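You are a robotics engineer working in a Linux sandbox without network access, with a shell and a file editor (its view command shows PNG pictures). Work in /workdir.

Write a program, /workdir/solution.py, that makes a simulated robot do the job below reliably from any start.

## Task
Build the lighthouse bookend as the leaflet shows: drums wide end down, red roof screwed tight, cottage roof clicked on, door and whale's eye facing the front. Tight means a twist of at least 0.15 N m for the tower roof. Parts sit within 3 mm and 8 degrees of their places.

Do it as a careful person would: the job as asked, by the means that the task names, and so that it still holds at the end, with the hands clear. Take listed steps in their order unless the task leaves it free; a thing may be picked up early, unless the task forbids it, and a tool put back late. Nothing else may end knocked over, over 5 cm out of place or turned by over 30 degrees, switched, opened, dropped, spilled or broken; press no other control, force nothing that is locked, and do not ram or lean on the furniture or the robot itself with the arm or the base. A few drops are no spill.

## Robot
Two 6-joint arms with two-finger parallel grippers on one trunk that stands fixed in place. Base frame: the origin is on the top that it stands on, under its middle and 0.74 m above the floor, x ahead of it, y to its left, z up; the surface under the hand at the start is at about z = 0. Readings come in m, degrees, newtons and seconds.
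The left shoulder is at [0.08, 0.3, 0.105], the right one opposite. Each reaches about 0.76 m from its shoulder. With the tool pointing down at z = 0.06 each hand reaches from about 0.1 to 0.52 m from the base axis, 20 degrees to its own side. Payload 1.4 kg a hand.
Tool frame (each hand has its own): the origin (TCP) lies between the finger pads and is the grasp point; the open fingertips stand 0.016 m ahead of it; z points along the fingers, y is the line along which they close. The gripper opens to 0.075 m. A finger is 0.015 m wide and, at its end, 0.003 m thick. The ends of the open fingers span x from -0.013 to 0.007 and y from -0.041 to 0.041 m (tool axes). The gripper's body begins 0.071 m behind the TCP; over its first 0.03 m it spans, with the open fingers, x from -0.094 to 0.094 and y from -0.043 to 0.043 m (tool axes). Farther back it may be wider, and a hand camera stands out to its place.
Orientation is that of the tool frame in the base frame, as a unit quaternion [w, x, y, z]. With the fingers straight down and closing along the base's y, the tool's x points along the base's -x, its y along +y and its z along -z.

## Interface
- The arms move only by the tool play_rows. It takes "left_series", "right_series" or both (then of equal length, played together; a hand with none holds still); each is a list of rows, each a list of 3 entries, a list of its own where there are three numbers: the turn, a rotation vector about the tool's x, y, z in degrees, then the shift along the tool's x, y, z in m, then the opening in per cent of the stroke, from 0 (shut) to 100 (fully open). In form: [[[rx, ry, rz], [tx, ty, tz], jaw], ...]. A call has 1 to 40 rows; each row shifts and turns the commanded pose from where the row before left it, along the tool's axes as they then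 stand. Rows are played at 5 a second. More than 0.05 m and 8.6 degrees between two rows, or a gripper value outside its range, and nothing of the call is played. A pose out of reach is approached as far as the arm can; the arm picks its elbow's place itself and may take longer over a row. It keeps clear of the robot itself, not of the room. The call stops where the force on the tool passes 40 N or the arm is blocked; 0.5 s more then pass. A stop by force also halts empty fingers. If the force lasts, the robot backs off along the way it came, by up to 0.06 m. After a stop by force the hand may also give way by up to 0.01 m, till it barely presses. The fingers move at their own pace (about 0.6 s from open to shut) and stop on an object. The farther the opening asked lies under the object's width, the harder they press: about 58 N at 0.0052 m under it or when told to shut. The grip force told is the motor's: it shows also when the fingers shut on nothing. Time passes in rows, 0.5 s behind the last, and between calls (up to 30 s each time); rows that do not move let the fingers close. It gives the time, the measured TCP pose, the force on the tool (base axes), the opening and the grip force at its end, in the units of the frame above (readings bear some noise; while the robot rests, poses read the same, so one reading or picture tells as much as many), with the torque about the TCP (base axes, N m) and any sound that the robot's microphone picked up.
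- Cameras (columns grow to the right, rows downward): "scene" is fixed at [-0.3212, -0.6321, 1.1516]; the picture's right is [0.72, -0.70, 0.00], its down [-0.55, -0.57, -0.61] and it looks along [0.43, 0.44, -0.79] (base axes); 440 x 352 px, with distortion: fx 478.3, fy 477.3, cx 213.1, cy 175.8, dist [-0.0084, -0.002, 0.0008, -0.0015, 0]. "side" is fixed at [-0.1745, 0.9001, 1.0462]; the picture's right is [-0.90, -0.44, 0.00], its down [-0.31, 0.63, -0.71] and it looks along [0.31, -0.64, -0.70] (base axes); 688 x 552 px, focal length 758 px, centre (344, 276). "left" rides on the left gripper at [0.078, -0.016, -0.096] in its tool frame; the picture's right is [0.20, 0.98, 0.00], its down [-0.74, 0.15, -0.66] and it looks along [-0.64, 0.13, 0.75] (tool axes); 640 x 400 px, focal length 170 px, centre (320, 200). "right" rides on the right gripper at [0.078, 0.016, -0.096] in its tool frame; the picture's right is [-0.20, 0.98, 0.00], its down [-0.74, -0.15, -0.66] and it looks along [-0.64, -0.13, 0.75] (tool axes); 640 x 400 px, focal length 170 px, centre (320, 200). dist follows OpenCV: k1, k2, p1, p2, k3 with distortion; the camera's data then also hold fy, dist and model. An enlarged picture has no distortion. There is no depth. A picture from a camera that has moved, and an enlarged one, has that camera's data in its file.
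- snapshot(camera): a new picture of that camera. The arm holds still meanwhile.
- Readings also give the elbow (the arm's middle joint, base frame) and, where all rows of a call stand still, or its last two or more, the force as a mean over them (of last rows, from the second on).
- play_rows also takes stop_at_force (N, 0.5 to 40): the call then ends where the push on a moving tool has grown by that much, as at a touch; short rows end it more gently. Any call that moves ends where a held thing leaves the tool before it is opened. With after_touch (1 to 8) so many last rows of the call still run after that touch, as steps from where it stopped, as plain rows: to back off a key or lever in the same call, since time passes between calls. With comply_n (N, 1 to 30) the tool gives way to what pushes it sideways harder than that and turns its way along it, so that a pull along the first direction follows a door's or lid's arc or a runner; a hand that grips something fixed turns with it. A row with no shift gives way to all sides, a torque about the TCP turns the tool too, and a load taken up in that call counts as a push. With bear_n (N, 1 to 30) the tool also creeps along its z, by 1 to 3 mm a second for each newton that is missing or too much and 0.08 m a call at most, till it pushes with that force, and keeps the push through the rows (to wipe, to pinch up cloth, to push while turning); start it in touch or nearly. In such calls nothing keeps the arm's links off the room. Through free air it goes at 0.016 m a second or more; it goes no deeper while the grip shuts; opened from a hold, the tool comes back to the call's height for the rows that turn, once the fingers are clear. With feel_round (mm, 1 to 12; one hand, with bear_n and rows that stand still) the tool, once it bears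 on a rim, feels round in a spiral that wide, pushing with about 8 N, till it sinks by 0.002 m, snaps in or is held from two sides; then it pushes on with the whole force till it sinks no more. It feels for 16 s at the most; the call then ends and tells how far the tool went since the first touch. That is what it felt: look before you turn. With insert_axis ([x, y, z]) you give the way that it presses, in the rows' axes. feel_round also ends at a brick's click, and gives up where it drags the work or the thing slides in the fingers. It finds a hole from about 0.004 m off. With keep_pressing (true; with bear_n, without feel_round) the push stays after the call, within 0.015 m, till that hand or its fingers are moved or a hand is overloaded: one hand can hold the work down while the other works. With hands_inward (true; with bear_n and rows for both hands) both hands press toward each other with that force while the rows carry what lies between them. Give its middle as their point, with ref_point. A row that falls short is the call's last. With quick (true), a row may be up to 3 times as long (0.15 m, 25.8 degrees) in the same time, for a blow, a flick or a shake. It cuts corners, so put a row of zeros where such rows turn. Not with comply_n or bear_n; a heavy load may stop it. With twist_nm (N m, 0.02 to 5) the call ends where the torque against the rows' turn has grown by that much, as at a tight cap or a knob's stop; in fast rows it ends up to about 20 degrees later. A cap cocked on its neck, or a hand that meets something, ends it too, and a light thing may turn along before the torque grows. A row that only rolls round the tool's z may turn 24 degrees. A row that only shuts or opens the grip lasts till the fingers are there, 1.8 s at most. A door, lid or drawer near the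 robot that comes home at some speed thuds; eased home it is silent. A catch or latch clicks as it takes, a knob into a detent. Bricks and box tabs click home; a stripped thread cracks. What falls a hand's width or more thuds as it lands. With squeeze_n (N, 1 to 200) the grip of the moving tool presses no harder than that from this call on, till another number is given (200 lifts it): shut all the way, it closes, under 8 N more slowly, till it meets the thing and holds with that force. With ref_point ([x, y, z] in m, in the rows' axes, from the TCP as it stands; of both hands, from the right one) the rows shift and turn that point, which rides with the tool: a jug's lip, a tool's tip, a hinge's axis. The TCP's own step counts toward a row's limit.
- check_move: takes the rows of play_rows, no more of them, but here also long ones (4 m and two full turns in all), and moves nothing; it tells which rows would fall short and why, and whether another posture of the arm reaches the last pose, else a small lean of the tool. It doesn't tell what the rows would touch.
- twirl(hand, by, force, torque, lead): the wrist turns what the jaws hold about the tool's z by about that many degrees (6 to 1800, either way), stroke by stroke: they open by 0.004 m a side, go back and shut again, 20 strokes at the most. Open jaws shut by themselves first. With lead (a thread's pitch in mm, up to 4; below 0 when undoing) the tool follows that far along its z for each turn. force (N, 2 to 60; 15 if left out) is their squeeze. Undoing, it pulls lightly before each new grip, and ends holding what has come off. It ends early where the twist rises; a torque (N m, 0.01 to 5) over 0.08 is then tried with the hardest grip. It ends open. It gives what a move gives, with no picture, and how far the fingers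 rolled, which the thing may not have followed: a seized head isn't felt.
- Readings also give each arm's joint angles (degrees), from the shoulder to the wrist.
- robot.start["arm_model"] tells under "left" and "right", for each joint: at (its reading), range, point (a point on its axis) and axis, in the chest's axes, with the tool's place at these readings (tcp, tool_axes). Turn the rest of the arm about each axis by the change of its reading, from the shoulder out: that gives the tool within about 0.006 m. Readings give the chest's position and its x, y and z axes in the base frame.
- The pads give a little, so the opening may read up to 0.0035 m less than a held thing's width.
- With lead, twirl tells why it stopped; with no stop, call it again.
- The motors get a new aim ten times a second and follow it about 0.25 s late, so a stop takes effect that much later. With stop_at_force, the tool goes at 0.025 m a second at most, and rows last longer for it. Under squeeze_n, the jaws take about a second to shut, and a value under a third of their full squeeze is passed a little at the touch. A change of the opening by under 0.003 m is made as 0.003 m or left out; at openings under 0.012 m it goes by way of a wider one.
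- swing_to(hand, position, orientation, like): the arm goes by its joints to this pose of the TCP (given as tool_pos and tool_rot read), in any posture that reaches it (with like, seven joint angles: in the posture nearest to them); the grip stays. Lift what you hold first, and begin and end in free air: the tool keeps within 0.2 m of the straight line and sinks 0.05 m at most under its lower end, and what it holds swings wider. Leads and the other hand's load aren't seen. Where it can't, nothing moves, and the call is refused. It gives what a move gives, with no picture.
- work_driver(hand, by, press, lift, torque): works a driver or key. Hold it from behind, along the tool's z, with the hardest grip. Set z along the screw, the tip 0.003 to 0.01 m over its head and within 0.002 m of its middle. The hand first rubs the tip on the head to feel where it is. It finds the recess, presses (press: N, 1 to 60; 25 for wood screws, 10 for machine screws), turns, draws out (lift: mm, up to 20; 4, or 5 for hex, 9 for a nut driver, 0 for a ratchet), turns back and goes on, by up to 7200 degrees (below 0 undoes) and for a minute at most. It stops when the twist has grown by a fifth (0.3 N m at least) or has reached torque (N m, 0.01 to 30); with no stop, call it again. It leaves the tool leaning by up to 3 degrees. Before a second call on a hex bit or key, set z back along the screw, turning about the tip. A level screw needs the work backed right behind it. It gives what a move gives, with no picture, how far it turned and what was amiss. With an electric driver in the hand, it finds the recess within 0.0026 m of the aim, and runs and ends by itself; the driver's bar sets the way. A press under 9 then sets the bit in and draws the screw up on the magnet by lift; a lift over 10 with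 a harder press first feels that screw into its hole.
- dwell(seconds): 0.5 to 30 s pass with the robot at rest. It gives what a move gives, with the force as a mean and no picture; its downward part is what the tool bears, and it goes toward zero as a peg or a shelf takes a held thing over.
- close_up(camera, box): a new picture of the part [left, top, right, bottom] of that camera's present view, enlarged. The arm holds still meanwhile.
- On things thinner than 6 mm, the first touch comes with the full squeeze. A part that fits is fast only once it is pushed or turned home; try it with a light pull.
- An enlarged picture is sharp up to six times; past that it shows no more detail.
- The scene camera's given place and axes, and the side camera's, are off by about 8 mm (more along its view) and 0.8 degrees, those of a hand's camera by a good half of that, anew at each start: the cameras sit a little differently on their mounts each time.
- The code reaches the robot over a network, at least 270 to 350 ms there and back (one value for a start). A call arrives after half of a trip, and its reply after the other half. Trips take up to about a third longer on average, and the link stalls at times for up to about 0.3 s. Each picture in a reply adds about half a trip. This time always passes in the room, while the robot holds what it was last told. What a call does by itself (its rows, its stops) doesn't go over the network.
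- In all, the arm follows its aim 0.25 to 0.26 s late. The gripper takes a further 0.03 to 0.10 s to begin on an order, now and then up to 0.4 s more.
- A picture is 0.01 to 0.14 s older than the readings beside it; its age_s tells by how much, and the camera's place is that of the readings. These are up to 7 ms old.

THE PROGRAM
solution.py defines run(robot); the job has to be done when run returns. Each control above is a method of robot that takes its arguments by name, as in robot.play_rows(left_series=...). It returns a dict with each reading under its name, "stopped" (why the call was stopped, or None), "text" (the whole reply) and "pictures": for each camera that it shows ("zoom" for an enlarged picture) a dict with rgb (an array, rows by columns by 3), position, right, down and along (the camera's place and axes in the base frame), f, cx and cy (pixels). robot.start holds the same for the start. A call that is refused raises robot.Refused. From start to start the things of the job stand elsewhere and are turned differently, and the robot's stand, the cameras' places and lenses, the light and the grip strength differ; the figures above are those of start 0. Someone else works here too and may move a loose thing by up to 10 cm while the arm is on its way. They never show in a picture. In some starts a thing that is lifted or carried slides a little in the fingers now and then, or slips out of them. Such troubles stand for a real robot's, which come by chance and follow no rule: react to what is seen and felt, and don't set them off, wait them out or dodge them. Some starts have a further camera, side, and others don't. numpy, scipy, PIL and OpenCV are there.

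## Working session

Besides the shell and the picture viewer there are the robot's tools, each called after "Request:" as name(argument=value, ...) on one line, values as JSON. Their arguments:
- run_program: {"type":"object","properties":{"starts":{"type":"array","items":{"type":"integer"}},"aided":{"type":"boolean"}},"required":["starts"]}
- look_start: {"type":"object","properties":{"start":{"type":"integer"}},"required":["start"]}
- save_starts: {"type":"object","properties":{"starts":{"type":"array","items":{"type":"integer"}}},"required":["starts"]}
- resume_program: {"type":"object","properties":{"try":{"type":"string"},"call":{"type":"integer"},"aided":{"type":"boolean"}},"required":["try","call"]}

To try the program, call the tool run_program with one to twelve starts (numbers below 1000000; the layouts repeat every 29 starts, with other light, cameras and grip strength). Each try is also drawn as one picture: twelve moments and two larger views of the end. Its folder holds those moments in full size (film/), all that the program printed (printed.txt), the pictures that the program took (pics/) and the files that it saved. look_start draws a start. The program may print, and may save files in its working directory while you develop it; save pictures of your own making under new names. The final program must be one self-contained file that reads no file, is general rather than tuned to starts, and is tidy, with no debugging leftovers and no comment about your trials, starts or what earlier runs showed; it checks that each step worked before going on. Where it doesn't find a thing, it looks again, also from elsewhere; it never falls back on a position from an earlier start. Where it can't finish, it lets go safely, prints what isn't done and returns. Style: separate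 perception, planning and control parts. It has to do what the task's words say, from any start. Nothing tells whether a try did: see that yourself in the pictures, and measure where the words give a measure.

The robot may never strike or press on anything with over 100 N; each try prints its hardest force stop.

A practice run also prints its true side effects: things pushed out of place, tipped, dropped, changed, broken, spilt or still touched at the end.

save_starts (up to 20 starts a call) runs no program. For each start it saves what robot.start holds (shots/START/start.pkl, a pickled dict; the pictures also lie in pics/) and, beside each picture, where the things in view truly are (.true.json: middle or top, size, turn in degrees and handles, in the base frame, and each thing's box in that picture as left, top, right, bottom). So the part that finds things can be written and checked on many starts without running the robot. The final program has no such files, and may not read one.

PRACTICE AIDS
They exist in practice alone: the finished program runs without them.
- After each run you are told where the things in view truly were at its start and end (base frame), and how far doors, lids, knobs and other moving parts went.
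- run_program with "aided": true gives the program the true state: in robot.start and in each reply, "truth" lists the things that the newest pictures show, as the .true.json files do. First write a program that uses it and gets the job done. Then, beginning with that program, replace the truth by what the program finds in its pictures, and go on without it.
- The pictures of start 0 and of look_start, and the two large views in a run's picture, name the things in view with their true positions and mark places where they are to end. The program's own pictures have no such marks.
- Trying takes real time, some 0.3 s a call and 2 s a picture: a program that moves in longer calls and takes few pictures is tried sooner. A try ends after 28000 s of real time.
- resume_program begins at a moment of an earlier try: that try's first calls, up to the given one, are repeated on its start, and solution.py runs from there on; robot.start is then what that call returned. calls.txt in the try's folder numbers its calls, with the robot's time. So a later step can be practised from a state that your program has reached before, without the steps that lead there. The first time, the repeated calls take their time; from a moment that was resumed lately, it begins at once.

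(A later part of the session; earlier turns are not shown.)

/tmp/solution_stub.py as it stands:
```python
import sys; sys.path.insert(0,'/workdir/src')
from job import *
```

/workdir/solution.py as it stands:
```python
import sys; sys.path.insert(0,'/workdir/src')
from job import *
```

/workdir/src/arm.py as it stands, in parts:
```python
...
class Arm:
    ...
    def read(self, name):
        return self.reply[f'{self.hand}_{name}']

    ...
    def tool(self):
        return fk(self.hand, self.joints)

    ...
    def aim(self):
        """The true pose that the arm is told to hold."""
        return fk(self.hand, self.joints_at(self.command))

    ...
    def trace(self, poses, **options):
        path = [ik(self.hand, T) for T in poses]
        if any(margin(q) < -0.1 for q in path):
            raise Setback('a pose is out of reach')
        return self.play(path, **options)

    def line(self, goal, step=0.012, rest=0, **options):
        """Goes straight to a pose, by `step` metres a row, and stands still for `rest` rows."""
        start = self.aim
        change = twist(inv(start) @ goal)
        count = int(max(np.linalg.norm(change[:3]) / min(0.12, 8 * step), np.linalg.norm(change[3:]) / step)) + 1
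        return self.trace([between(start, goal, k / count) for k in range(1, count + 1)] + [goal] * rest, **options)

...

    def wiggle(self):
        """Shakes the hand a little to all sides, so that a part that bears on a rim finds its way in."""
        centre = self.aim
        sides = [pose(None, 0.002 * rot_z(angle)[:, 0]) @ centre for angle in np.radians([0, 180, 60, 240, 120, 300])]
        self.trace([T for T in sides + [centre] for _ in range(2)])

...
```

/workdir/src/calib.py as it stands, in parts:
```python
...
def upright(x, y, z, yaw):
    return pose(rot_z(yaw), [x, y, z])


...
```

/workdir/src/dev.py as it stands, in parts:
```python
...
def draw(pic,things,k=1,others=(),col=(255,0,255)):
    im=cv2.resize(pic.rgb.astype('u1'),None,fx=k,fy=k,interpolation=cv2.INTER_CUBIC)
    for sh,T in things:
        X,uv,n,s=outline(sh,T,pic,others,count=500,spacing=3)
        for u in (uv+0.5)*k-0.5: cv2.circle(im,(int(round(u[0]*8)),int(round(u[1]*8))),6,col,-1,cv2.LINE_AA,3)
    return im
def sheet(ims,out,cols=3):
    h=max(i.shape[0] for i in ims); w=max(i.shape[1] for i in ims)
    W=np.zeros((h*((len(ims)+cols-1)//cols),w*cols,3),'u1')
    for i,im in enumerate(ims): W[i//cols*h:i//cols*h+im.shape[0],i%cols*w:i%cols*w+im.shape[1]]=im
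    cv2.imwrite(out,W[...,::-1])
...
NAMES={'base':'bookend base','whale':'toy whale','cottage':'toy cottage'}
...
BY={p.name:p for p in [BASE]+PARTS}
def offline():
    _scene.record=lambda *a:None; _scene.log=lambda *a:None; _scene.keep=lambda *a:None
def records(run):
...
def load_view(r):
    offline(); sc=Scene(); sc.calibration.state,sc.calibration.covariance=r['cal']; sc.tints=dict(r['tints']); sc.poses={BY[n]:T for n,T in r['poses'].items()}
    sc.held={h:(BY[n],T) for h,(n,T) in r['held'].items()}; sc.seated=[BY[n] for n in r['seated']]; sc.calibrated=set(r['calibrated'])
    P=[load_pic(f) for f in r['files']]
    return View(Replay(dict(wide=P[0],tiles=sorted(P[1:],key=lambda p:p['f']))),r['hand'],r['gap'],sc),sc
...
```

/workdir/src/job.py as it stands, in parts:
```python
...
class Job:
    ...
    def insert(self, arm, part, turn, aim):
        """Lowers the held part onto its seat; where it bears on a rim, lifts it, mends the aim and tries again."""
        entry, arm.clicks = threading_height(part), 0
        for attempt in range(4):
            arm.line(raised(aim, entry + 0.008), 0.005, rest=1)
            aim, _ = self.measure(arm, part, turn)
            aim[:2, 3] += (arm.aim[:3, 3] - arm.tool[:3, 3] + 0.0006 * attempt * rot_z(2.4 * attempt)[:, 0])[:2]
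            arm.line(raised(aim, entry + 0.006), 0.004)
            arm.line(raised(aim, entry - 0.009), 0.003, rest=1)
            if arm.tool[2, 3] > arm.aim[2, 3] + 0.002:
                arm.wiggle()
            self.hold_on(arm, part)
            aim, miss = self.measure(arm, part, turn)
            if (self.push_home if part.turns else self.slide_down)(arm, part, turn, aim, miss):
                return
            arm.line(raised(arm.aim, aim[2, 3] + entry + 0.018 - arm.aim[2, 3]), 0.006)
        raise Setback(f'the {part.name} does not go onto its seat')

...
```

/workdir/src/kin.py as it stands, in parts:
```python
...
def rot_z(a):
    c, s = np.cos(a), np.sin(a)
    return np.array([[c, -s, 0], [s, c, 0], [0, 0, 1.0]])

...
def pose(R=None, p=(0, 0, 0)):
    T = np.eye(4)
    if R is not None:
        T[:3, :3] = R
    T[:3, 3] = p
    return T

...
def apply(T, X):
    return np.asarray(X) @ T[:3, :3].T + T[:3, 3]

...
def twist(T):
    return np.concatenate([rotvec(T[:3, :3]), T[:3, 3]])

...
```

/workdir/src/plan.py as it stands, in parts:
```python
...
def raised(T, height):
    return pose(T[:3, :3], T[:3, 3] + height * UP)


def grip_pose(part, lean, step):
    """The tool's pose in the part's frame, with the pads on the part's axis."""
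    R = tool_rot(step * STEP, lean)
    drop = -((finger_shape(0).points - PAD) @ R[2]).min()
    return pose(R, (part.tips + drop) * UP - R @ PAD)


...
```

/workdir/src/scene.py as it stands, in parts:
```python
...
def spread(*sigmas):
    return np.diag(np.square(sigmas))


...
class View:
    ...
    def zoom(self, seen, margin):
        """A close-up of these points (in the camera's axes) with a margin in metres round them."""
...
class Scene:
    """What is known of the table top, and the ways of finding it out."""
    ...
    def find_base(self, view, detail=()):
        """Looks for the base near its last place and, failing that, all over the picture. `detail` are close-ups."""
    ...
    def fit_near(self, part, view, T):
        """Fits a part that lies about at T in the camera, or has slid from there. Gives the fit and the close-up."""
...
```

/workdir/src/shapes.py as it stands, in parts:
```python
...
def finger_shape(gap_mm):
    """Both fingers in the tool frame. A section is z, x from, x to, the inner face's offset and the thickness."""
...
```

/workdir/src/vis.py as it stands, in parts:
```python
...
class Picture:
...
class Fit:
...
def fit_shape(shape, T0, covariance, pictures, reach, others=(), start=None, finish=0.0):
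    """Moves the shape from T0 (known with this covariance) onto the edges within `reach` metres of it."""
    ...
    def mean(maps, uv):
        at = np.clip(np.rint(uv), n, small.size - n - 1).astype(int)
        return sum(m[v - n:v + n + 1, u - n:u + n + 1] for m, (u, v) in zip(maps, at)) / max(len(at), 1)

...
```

```bash
cd /workdir && cp /tmp/solution_stub.py solution.py; python - <<'E'
import pickle,glob,numpy as np
np.set_printoptions(precision=1,suppress=True,linewidth=200)
for f in sorted(glob.glob('runs/028*/res.pkl')):
    D=pickle.load(open(f,'rb')); print(f,len(D))
    for p in (0,1):
      for m in 'ABCD':
        d=[x for x in D[20*p:20*p+20] if x[0]==m]
        if not d: continue
        r1,r2,r3=(np.array([x[k] for x in d]) for k in (1,2,3))
        n=lambda r:np.sqrt((r[:,:2]**2).sum(1).mean())
        print(p,m,'r1 %.1f r2 %.1f r2-r1 %.1f r3 %.1f'%(n(r1),n(r2),n(r2-r1),n(r3)),'mean r1',r1.mean(0),'r2',r2.mean(0),'sd r2',r2.std(0),'r3',r3.mean(0))
E
```

```text
runs/028_start0/res.pkl 40
0 A r1 1.3 r2 1.2 r2-r1 0.8 r3 1.2 mean r1 [ 1.2  0.1 -0.3] r2 [ 0.9 -0.  -0.4] sd r2 [0.6 0.3 0.4] r3 [ 0.9 -0.  -0.4]
0 B r1 1.1 r2 1.3 r2-r1 0.6 r3 1.2 mean r1 [ 0.6 -0.2 -0.5] r2 [ 0.9 -0.1 -0.2] sd r2 [0.6 0.7 0.2] r3 [ 0.8 -0.3 -0.5]
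0 C r1 1.4 r2 0.7 r2-r1 0.9 r3 0.7 mean r1 [ 1.2 -0.3  0.3] r2 [ 0.4 -0.1 -0.3] sd r2 [0.4 0.4 0.6] r3 [ 0.4 -0.1 -0.3]
0 D r1 1.1 r2 1.1 r2-r1 0.1 r3 1.1 mean r1 [ 0.7 -0.2 -0.3] r2 [ 0.7 -0.1 -0.4] sd r2 [0.6 0.5 0.5] r3 [ 0.7 -0.1 -0.4]
1 A r1 1.3 r2 1.0 r2-r1 0.5 r3 1.0 mean r1 [1.  0.4 0.1] r2 [0.8 0.2 0.3] sd r2 [0.3 0.6 0.4] r3 [0.8 0.2 0.2]
1 B r1 1.1 r2 1.2 r2-r1 0.5 r3 1.2 mean r1 [0.5 0.3 1. ] r2 [0.7 0.6 0.4] sd r2 [0.5 0.5 0.3] r3 [0.7 0.6 0.4]
1 C r1 1.0 r2 1.1 r2-r1 1.1 r3 1.0 mean r1 [0.6 0.2 0.1] r2 [0.5 0.8 0.7] sd r2 [0.4 0.3 0.2] r3 [0.5 0.8 0.7]
1 D r1 1.2 r2 1.2 r2-r1 0.0 r3 1.2 mean r1 [ 1.1 -0.   0.6] r2 [ 1.1 -0.1  0.6] sd r2 [0.3 0.3 0.4] r3 [ 1.1 -0.1  0.6]
runs/028_start32/res.pkl 40
0 A r1 0.7 r2 1.0 r2-r1 0.5 r3 1.0 mean r1 [ 0.3 -0.1  0. ] r2 [ 0.2 -0.3  0.1] sd r2 [0.6 0.6 0.4] r3 [ 0.2 -0.4  0. ]
0 B r1 1.3 r2 1.5 r2-r1 0.9 r3 1.4 mean r1 [ 0.3 -0.9 -0.2] r2 [ 0.5 -0.6  0.3] sd r2 [1.1 0.5 0.4] r3 [ 0.4 -0.6  0.2]
0 C r1 1.2 r2 0.6 r2-r1 0.9 r3 0.8 mean r1 [ 0.4 -0.6 -0.1] r2 [ 0.1 -0.3  0.4] sd r2 [0.5 0.2 0.3] r3 [ 0.  -0.5  0.3]
0 D r1 1.2 r2 1.2 r2-r1 0.1 r3 1.2 mean r1 [ 0.6 -0.6  0.3] r2 [ 0.6 -0.6  0.2] sd r2 [0.7 0.5 0.4] r3 [ 0.6 -0.6  0.2]
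1 A r1 1.1 r2 1.2 r2-r1 0.7 r3 1.2 mean r1 [0.5 0.5 0.6] r2 [0.7 0.4 0.7] sd r2 [0.4 0.9 0.4] r3 [0.7 0.4 0.7]
1 B r1 1.4 r2 1.2 r2-r1 1.0 r3 1.1 mean r1 [0.5 0.6 0.7] r2 [0.8 0.4 0.3] sd r2 [0.4 0.6 0.5] r3 [0.7 0.5 0.3]
1 C r1 1.1 r2 0.7 r2-r1 0.9 r3 0.7 mean r1 [0.8 0.2 0.8] r2 [0.6 0.3 0.8] sd r2 [0.2 0.3 0.7] r3 [0.6 0.3 0.8]
1 D r1 1.0 r2 1.0 r2-r1 0.1 r3 1.0 mean r1 [0.7 0.2 0.5] r2 [0.7 0.1 0.5] sd r2 [0.6 0.4 0.5] r3 [0.7 0.1 0.5]
```

```bash
cd /workdir && python - <<'E'
s=open('src/arm.py').read()
s=s.replace('''    def wiggle(self):''','''    def sink(self, touch):
        """Circles slowly down through the pose at which a part may touch; circling frees the joints and finds the hole."""
        heights = np.interp(np.arange(26), [0, 7, 20, 24], [0.007, 0.002, -0.004, -0.009])
        radii = np.interp(np.arange(26), [0, 8, 19, 25], [0.003, 0.0014, 0.002, 0.0])
        self.trace([pose(None, radius * rot_z(0.4 * np.pi * k)[:, 0]) @ raised(touch, height)
                    for k, (height, radius) in enumerate(zip(heights, radii))])

    def wiggle(self):''')
open('src/arm.py','w').write(s)
s=open('src/job.py').read()
s=s.replace('''            aim[:2, 3] += (arm.aim[:3, 3] - arm.tool[:3, 3] + 0.0006 * attempt * rot_z(2.4 * attempt)[:, 0])[:2]
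            arm.line(raised(aim, entry + 0.006), 0.004)
            arm.line(raised(aim, entry - 0.009), 0.003, rest=1)
''','''            arm.sink(pose(None, 0.0006 * attempt * rot_z(2.4 * attempt)[:, 0]) @ raised(aim, entry))
''')
s=s.replace("aim[2, 3] + entry + 0.018 - arm.aim[2, 3]), 0.006)","aim[2, 3] + entry + 0.008 - arm.aim[2, 3]), 0.006)")
open('src/job.py','w').write(s)
E
cat > mk_held.py <<'E'
"""dataset of in-hand views with truth"""
import sys; sys.path.insert(0,'src')
from dev import *
for run in sys.argv[1:]:
  out=[]; R=records(run); last=None
  for i,r in enumerate(R):
    if r['hand'] not in r['held']: last=None; continue
    view,sc=load_view(r); part,grasp=sc.held[r['hand']]; T=view.tool@grasp
    if part in RINGS and part is not RINGS[-1] and i%3: last=None; continue
    pic=view.zoom(apply(T, part.shape.points), 0.014); fit=sc.find_base(view); t=r['truth'].get(NAMES.get(part.name,part.name)); tb=r['truth'].get('bookend base')
    cam=view.camera if fit is None else upright(*tb['centre'][:2],0,np.radians(tb['yaw']))@inv(fit.T)
    out.append(dict(run=run,call=r['call'],part=part.name,first=last!=part.name,T=T,tool=view.tool,gap=r['gap'],pic=(pic.rgb.astype('u1'),pic.f,pic.c,pic.tint),others=[(k,T_) for k,T_ in [(p.name,inv(view.camera)@P) for p,P in sc.poses.items()]],cam=cam,based=fit is not None,true=t)); last=part.name
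  pickle.dump(out,open(f'/tmp/held_{run}.pkl','wb')); print(run,len(out),out[0]['true'])
E
(python mk_held.py 024_start0 024_start27 026_start32 026_start2 026_start58 > /tmp/a.txt &  python mk_held.py 024_start11 024_start3 026_start1 026_start40 026_start3 > /tmp/b.txt; wait); cat /tmp/a.txt /tmp/b.txt | cut -c1-330
```

```text
024_start0 60 {'name': 'toy whale', 'centre': [0.234, -0.398, 0.075], 'size': [0.061, 0.012, 0.038], 'yaw': -102.0, 'tilt': 0, 'foot_top_z': [0.056, 0.094]}
024_start27 38 {'name': 'toy whale', 'centre': [0.152, -0.028, 0.073], 'size': [0.061, 0.012, 0.038], 'yaw': 162.0, 'tilt': 4, 'foot_top_z': [0.052, 0.094]}
026_start32 51 {'name': 'toy whale', 'centre': [0.207, -0.145, 0.076], 'size': [0.061, 0.012, 0.038], 'yaw': -78.0, 'tilt': 0, 'foot_top_z': [0.057, 0.095]}
026_start2 6 {'name': 'toy whale', 'centre': [0.224, -0.445, 0.072], 'size': [0.061, 0.012, 0.038], 'yaw': -82.0, 'tilt': 3, 'foot_top_z': [0.052, 0.093]}
026_start58 5 {'name': 'toy whale', 'centre': [0.235, -0.399, 0.074], 'size': [0.061, 0.012, 0.038], 'yaw': -101.0, 'tilt': 0, 'foot_top_z': [0.055, 0.093]}
024_start11 37 {'name': 'toy whale', 'centre': [0.247, -0.134, 0.072], 'size': [0.061, 0.012, 0.038], 'yaw': 25.0, 'tilt': 1, 'foot_top_z': [0.053, 0.092]}
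024_start3 19 {'name': 'toy whale', 'centre': [0.208, -0.145, 0.079], 'size': [0.061, 0.012, 0.038], 'yaw': -79.0, 'tilt': 1, 'foot_top_z': [0.059, 0.098]}
026_start1 34 {'name': 'toy whale', 'centre': [0.244, -0.404, 0.074], 'size': [0.061, 0.012, 0.038], 'yaw': 12.0, 'tilt': 1, 'foot_top_z': [0.055, 0.094]}
026_start40 44 {'name': 'toy whale', 'centre': [0.248, -0.131, 0.072], 'size': [0.061, 0.012, 0.038], 'yaw': 25.0, 'tilt': 0, 'foot_top_z': [0.053, 0.092]}
026_start3 19 {'name': 'toy whale', 'centre': [0.208, -0.147, 0.078], 'size': [0.061, 0.012, 0.038], 'yaw': -79.0, 'tilt': 0, 'foot_top_z': [0.059, 0.097]}
```

```bash
cd /workdir && cat > t_held.py <<'E'
import sys; sys.path.insert(0,'src')
from dev import *
import importlib, scene as S
offline()
class V:
    def __init__(s,d):
        s.d=d; s.tool=d['tool']; s.fingers=finger_shape(round(d['gap']/MM)); s.pic=Picture(*d['pic'])
    def zoom(s,*a): return s.pic
    def others(s,but=(),near=None): return [(s.fingers,s.tool)]+[(BY[n].shape,T) for n,T in s.d['others'] if BY[n] not in but]
def evaluate(est,only=None,show=3.0,files=None):
    E={}; ims=[]
    for f in files or sorted(glob.glob('/tmp/held_*.pkl')):
        for d in pickle.load(open(f,'rb')):
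            part=BY[d['part']]
            if only and part.name not in only: continue
            v=V(d); T=d['T'] if d['first'] else v.tool@g
            fit=est(part,v,T); g=inv(v.tool)@fit.T; W=d['cam']@fit.T
            mid=(part.shape.points.min(0)+part.shape.points.max(0))/2
            tilt=np.degrees(np.arccos(min(1,W[2,2]))); et=abs(tilt-d['true']['tilt']); ep=np.linalg.norm(apply(W,mid)-d['true']['centre'])*1e3 if d['based'] else 0
            E.setdefault(part.name,[]).append((et,ep))
            if et>show or ep>show+.3:
                print(d['run'],d['call'],part.name,'found %.2f col %.2f'%(fit.found,fit.colour),'tilt %.1f true %d'%(tilt,d['true']['tilt']),'pos %.1f'%ep)
                ims.append(draw(v.pic,[(part.shape,fit.T)],1,[(v.fingers,v.tool)]))
    for n,e in E.items(): e=np.array(e); print(n,len(e),'tilt rms %.2f max %.1f pos rms %.2f max %.1f'%(np.sqrt((e[:,0]**2).mean()),e[:,0].max(),np.sqrt((e[:,1]**2).mean()),e[:,1].max()))
    if ims: sheet(ims[:9],'/tmp/m.png',3)
if __name__=='__main__':
    sc=Scene(); evaluate(lambda p,v,T: sc.fit_near(p,v,T)[0],sys.argv[1:] or None)
E
time python t_held.py
```

```text
024_start11 149 whale found 0.88 col 0.92 tilt 14.8 true 15 pos 3.9
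024_start11 240 cottage roof found 0.95 col 1.00 tilt 18.2 true 18 pos 4.4
024_start11 577 gallery disc found 0.78 col 0.95 tilt 0.8 true 0 pos 4.7
024_start27 103 whale found 0.86 col 0.88 tilt 3.4 true 4 pos 9.2
024_start27 187 cottage found 0.61 col 0.94 tilt 46.5 true 42 pos 1.0
024_start27 229 cottage roof found 0.97 col 0.98 tilt 0.9 true 0 pos 3.6
024_start3 157 cottage found 0.98 col 0.98 tilt 0.6 true 1 pos 8.6
024_start3 205 cottage roof found 0.97 col 0.99 tilt 1.0 true 1 pos 7.9
026_start1 66 whale found 0.93 col 0.84 tilt 1.5 true 1 pos 4.6
026_start3 159 cottage found 0.94 col 0.98 tilt 0.2 true 1 pos 8.3
026_start32 141 whale found 0.78 col 0.85 tilt 13.4 true 1 pos 3.2
026_start32 180 whale found 0.65 col 0.77 tilt 3.7 true 10 pos 3.3
026_start32 219 cottage found 0.95 col 0.96 tilt 4.9 true 5 pos 6.1
026_start40 122 whale found 0.89 col 0.93 tilt 16.3 true 16 pos 4.3
whale 102 tilt rms 1.46 max 12.4 pos rms 1.79 max 9.2
cottage 66 tilt rms 0.82 max 4.5 pos rms 1.97 max 8.6
cottage roof 57 tilt rms 0.88 max 2.5 pos rms 1.81 max 7.9
rock disc 8 tilt rms 0.46 max 0.7 pos rms 1.13 max 1.6
large red drum 7 tilt rms 0.39 max 0.6 pos rms 0.90 max 1.5
large white drum 14 tilt rms 0.61 max 1.5 pos rms 1.32 max 3.3
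small red drum 5 tilt rms 0.62 max 0.8 pos rms 0.98 max 1.4
small white drum 9 tilt rms 0.77 max 1.4 pos rms 0.73 max 1.2
gallery disc 9 tilt rms 0.56 max 0.9 pos rms 1.65 max 4.7
lantern drum 20 tilt rms 0.52 max 1.0 pos rms 0.83 max 2.1
tower roof 16 tilt rms 0.53 max 0.8 pos rms 1.15 max 1.9
real	1m15.136s
user	1m15.366s
sys	0m0.178s
```

```bash
cd /workdir && cat > t_h2.py <<'E'
from t_held import *
D=pickle.load(open('/tmp/held_026_start32.pkl','rb')); ims=[]
for d in D:
    if d['call'] in (123,126,131,136,141,180):
        v=V(d); part=BY[d['part']]; T=d['T']; f=fit_shape(part.shape,T,spread(.08,.08,.08,.005,.005,.005),[v.pic],.001,v.others([part]))
        print(d['call'],f.found,f.colour,d['true']['tilt'],np.degrees(np.arccos((d['cam']@f.T)[2,2])),twist(inv(v.tool)@f.T@inv(grip_pose(part,0,0)@np.eye(4))*0+inv(v.tool)@f.T)*DM)
        im=draw(v.pic,[(part.shape,f.T)],2,[(v.fingers,v.tool)]); ims.append(im[60:760,400:900])
        if d['call']==141: ims.append(draw(v.pic,[],2)[60:760,400:900])
sheet(ims,'/tmp/m.png',4)
E
python t_h2.py
```

```text
123 0.9333333333333333 0.8573333333333334 0 0.4385256149000959 [  -0.21 -165.69   -0.39    6.69   -0.03   34.27]
126 0.9324324324324325 0.851941306323854 0 0.42357606428533917 [  -0.23 -165.5    -0.16    6.99    0.11   34.17]
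131 0.9205298013245033 0.846954940916764 1 0.8057985417425759 [  -0.24 -165.28   -0.01    7.21    0.17   34.02]
136 0.9111111111111111 0.8757990867579908 0 0.3860797744502949 [  -0.28 -165.36    0.23    7.15    0.37   34.24]
141 0.7703703703703704 0.8321234876929495 1 0.7319561918583704 [  -0.18 -165.58   -0.24    7.51    0.16   34.01]
180 0.6304347826086957 0.7857876036320569 10 11.459923459898532 [   0.07 -164.08   -1.4     8.37   -0.16   33.51]
```

View /tmp/m.png

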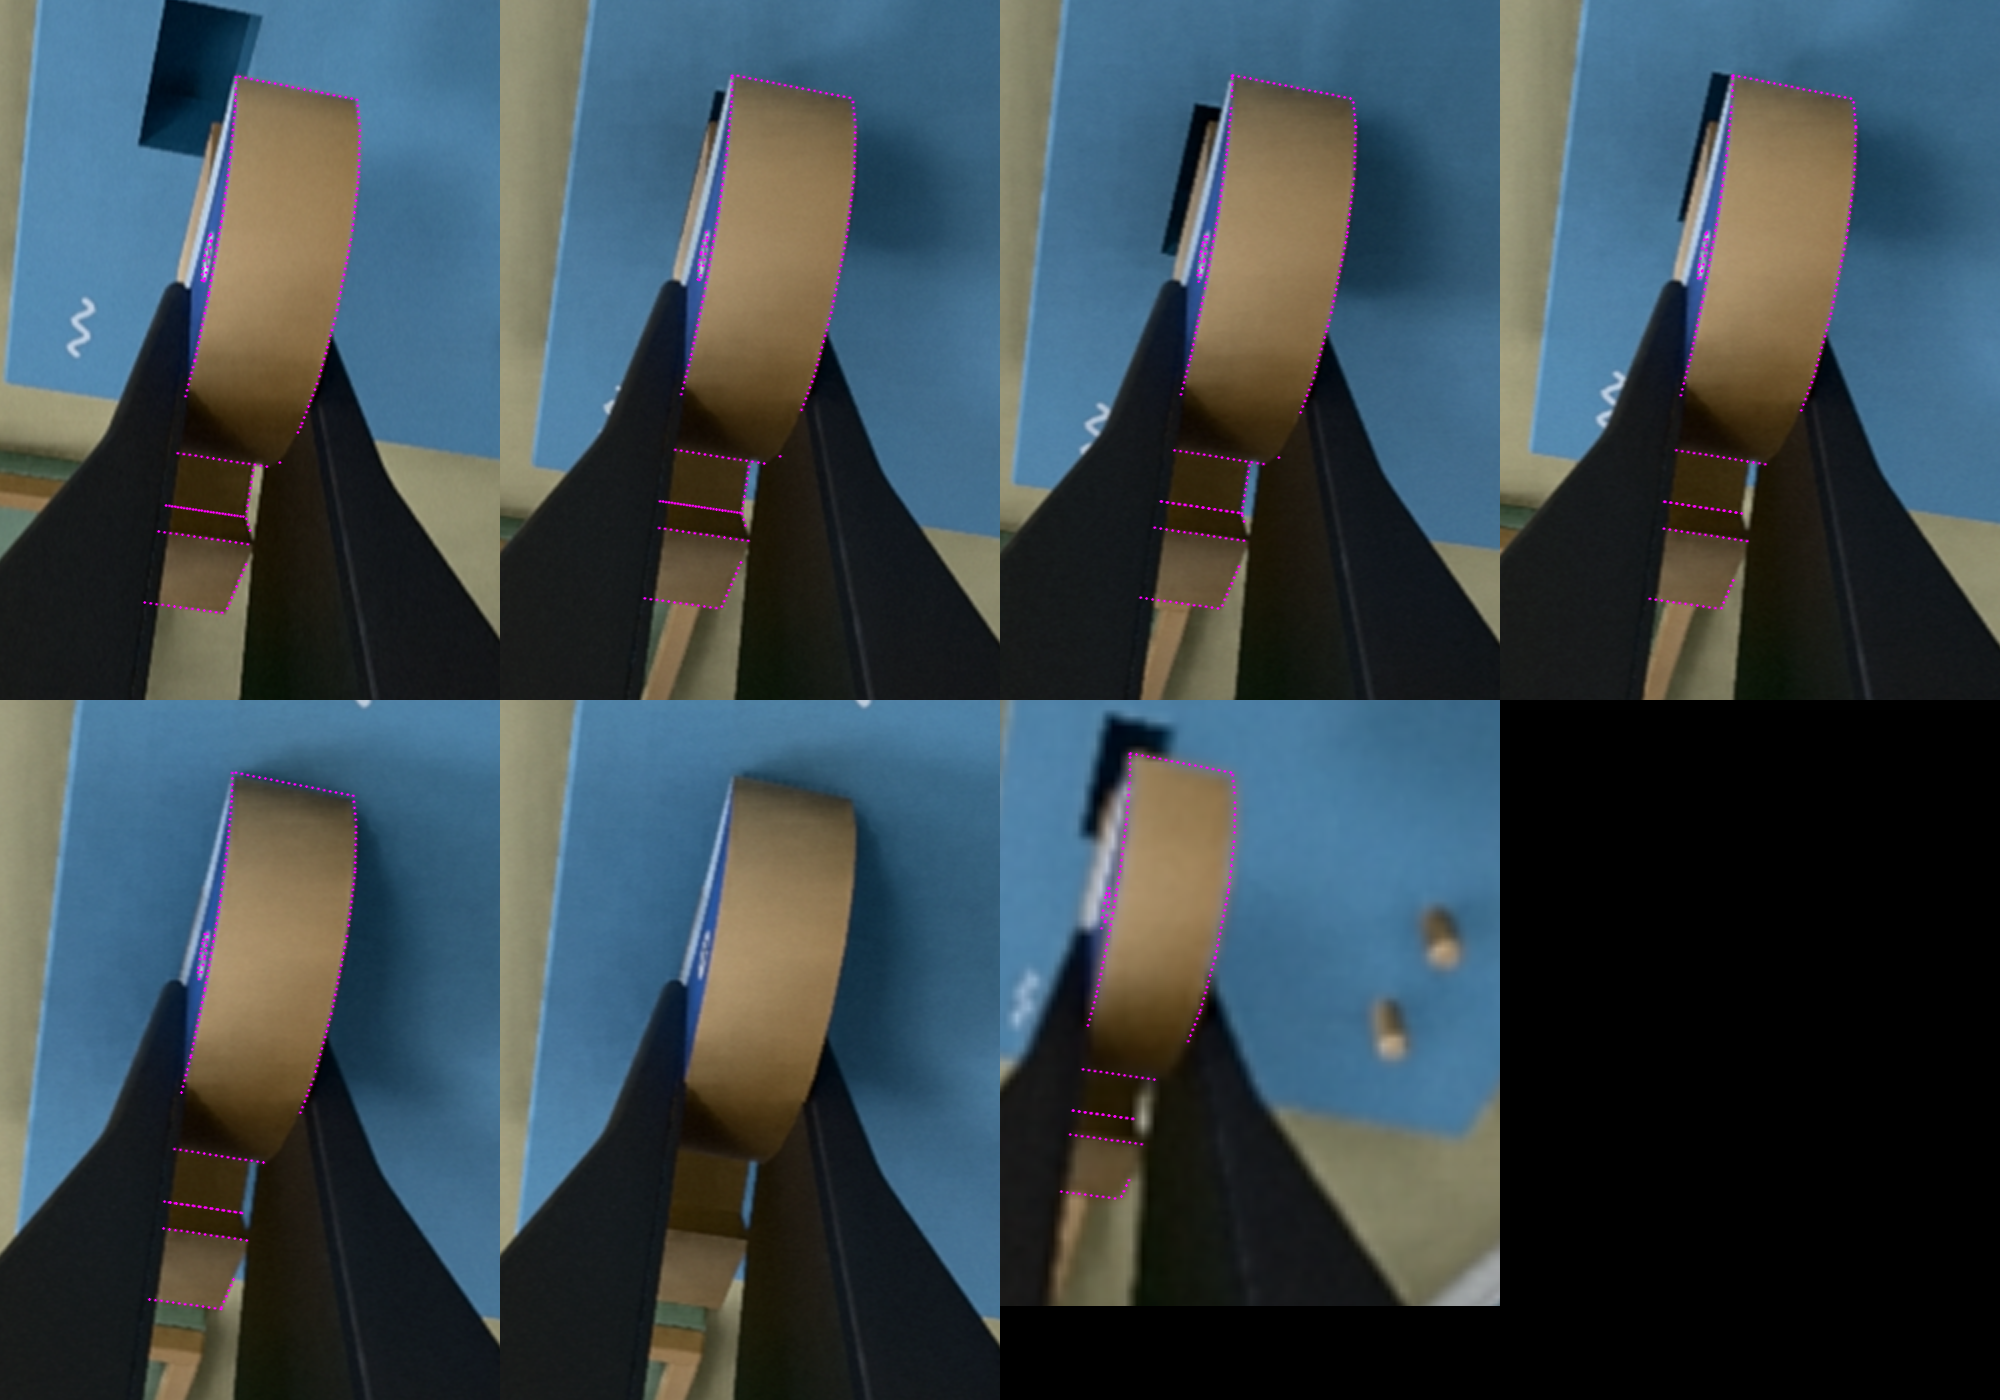

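```bash
cd /workdir && wc -l src/*.py
```

```text
   187 src/arm.py
    35 src/arm0.py
    83 src/calib.py
    75 src/dev.py
   464 src/job.py
   111 src/kin.py
    30 src/log.py
   336 src/plan.py
    12 src/resume.py
   373 src/scene.py
   128 src/shapes.py
   105 src/solid.py
   295 src/vis.py
  2234 total
```

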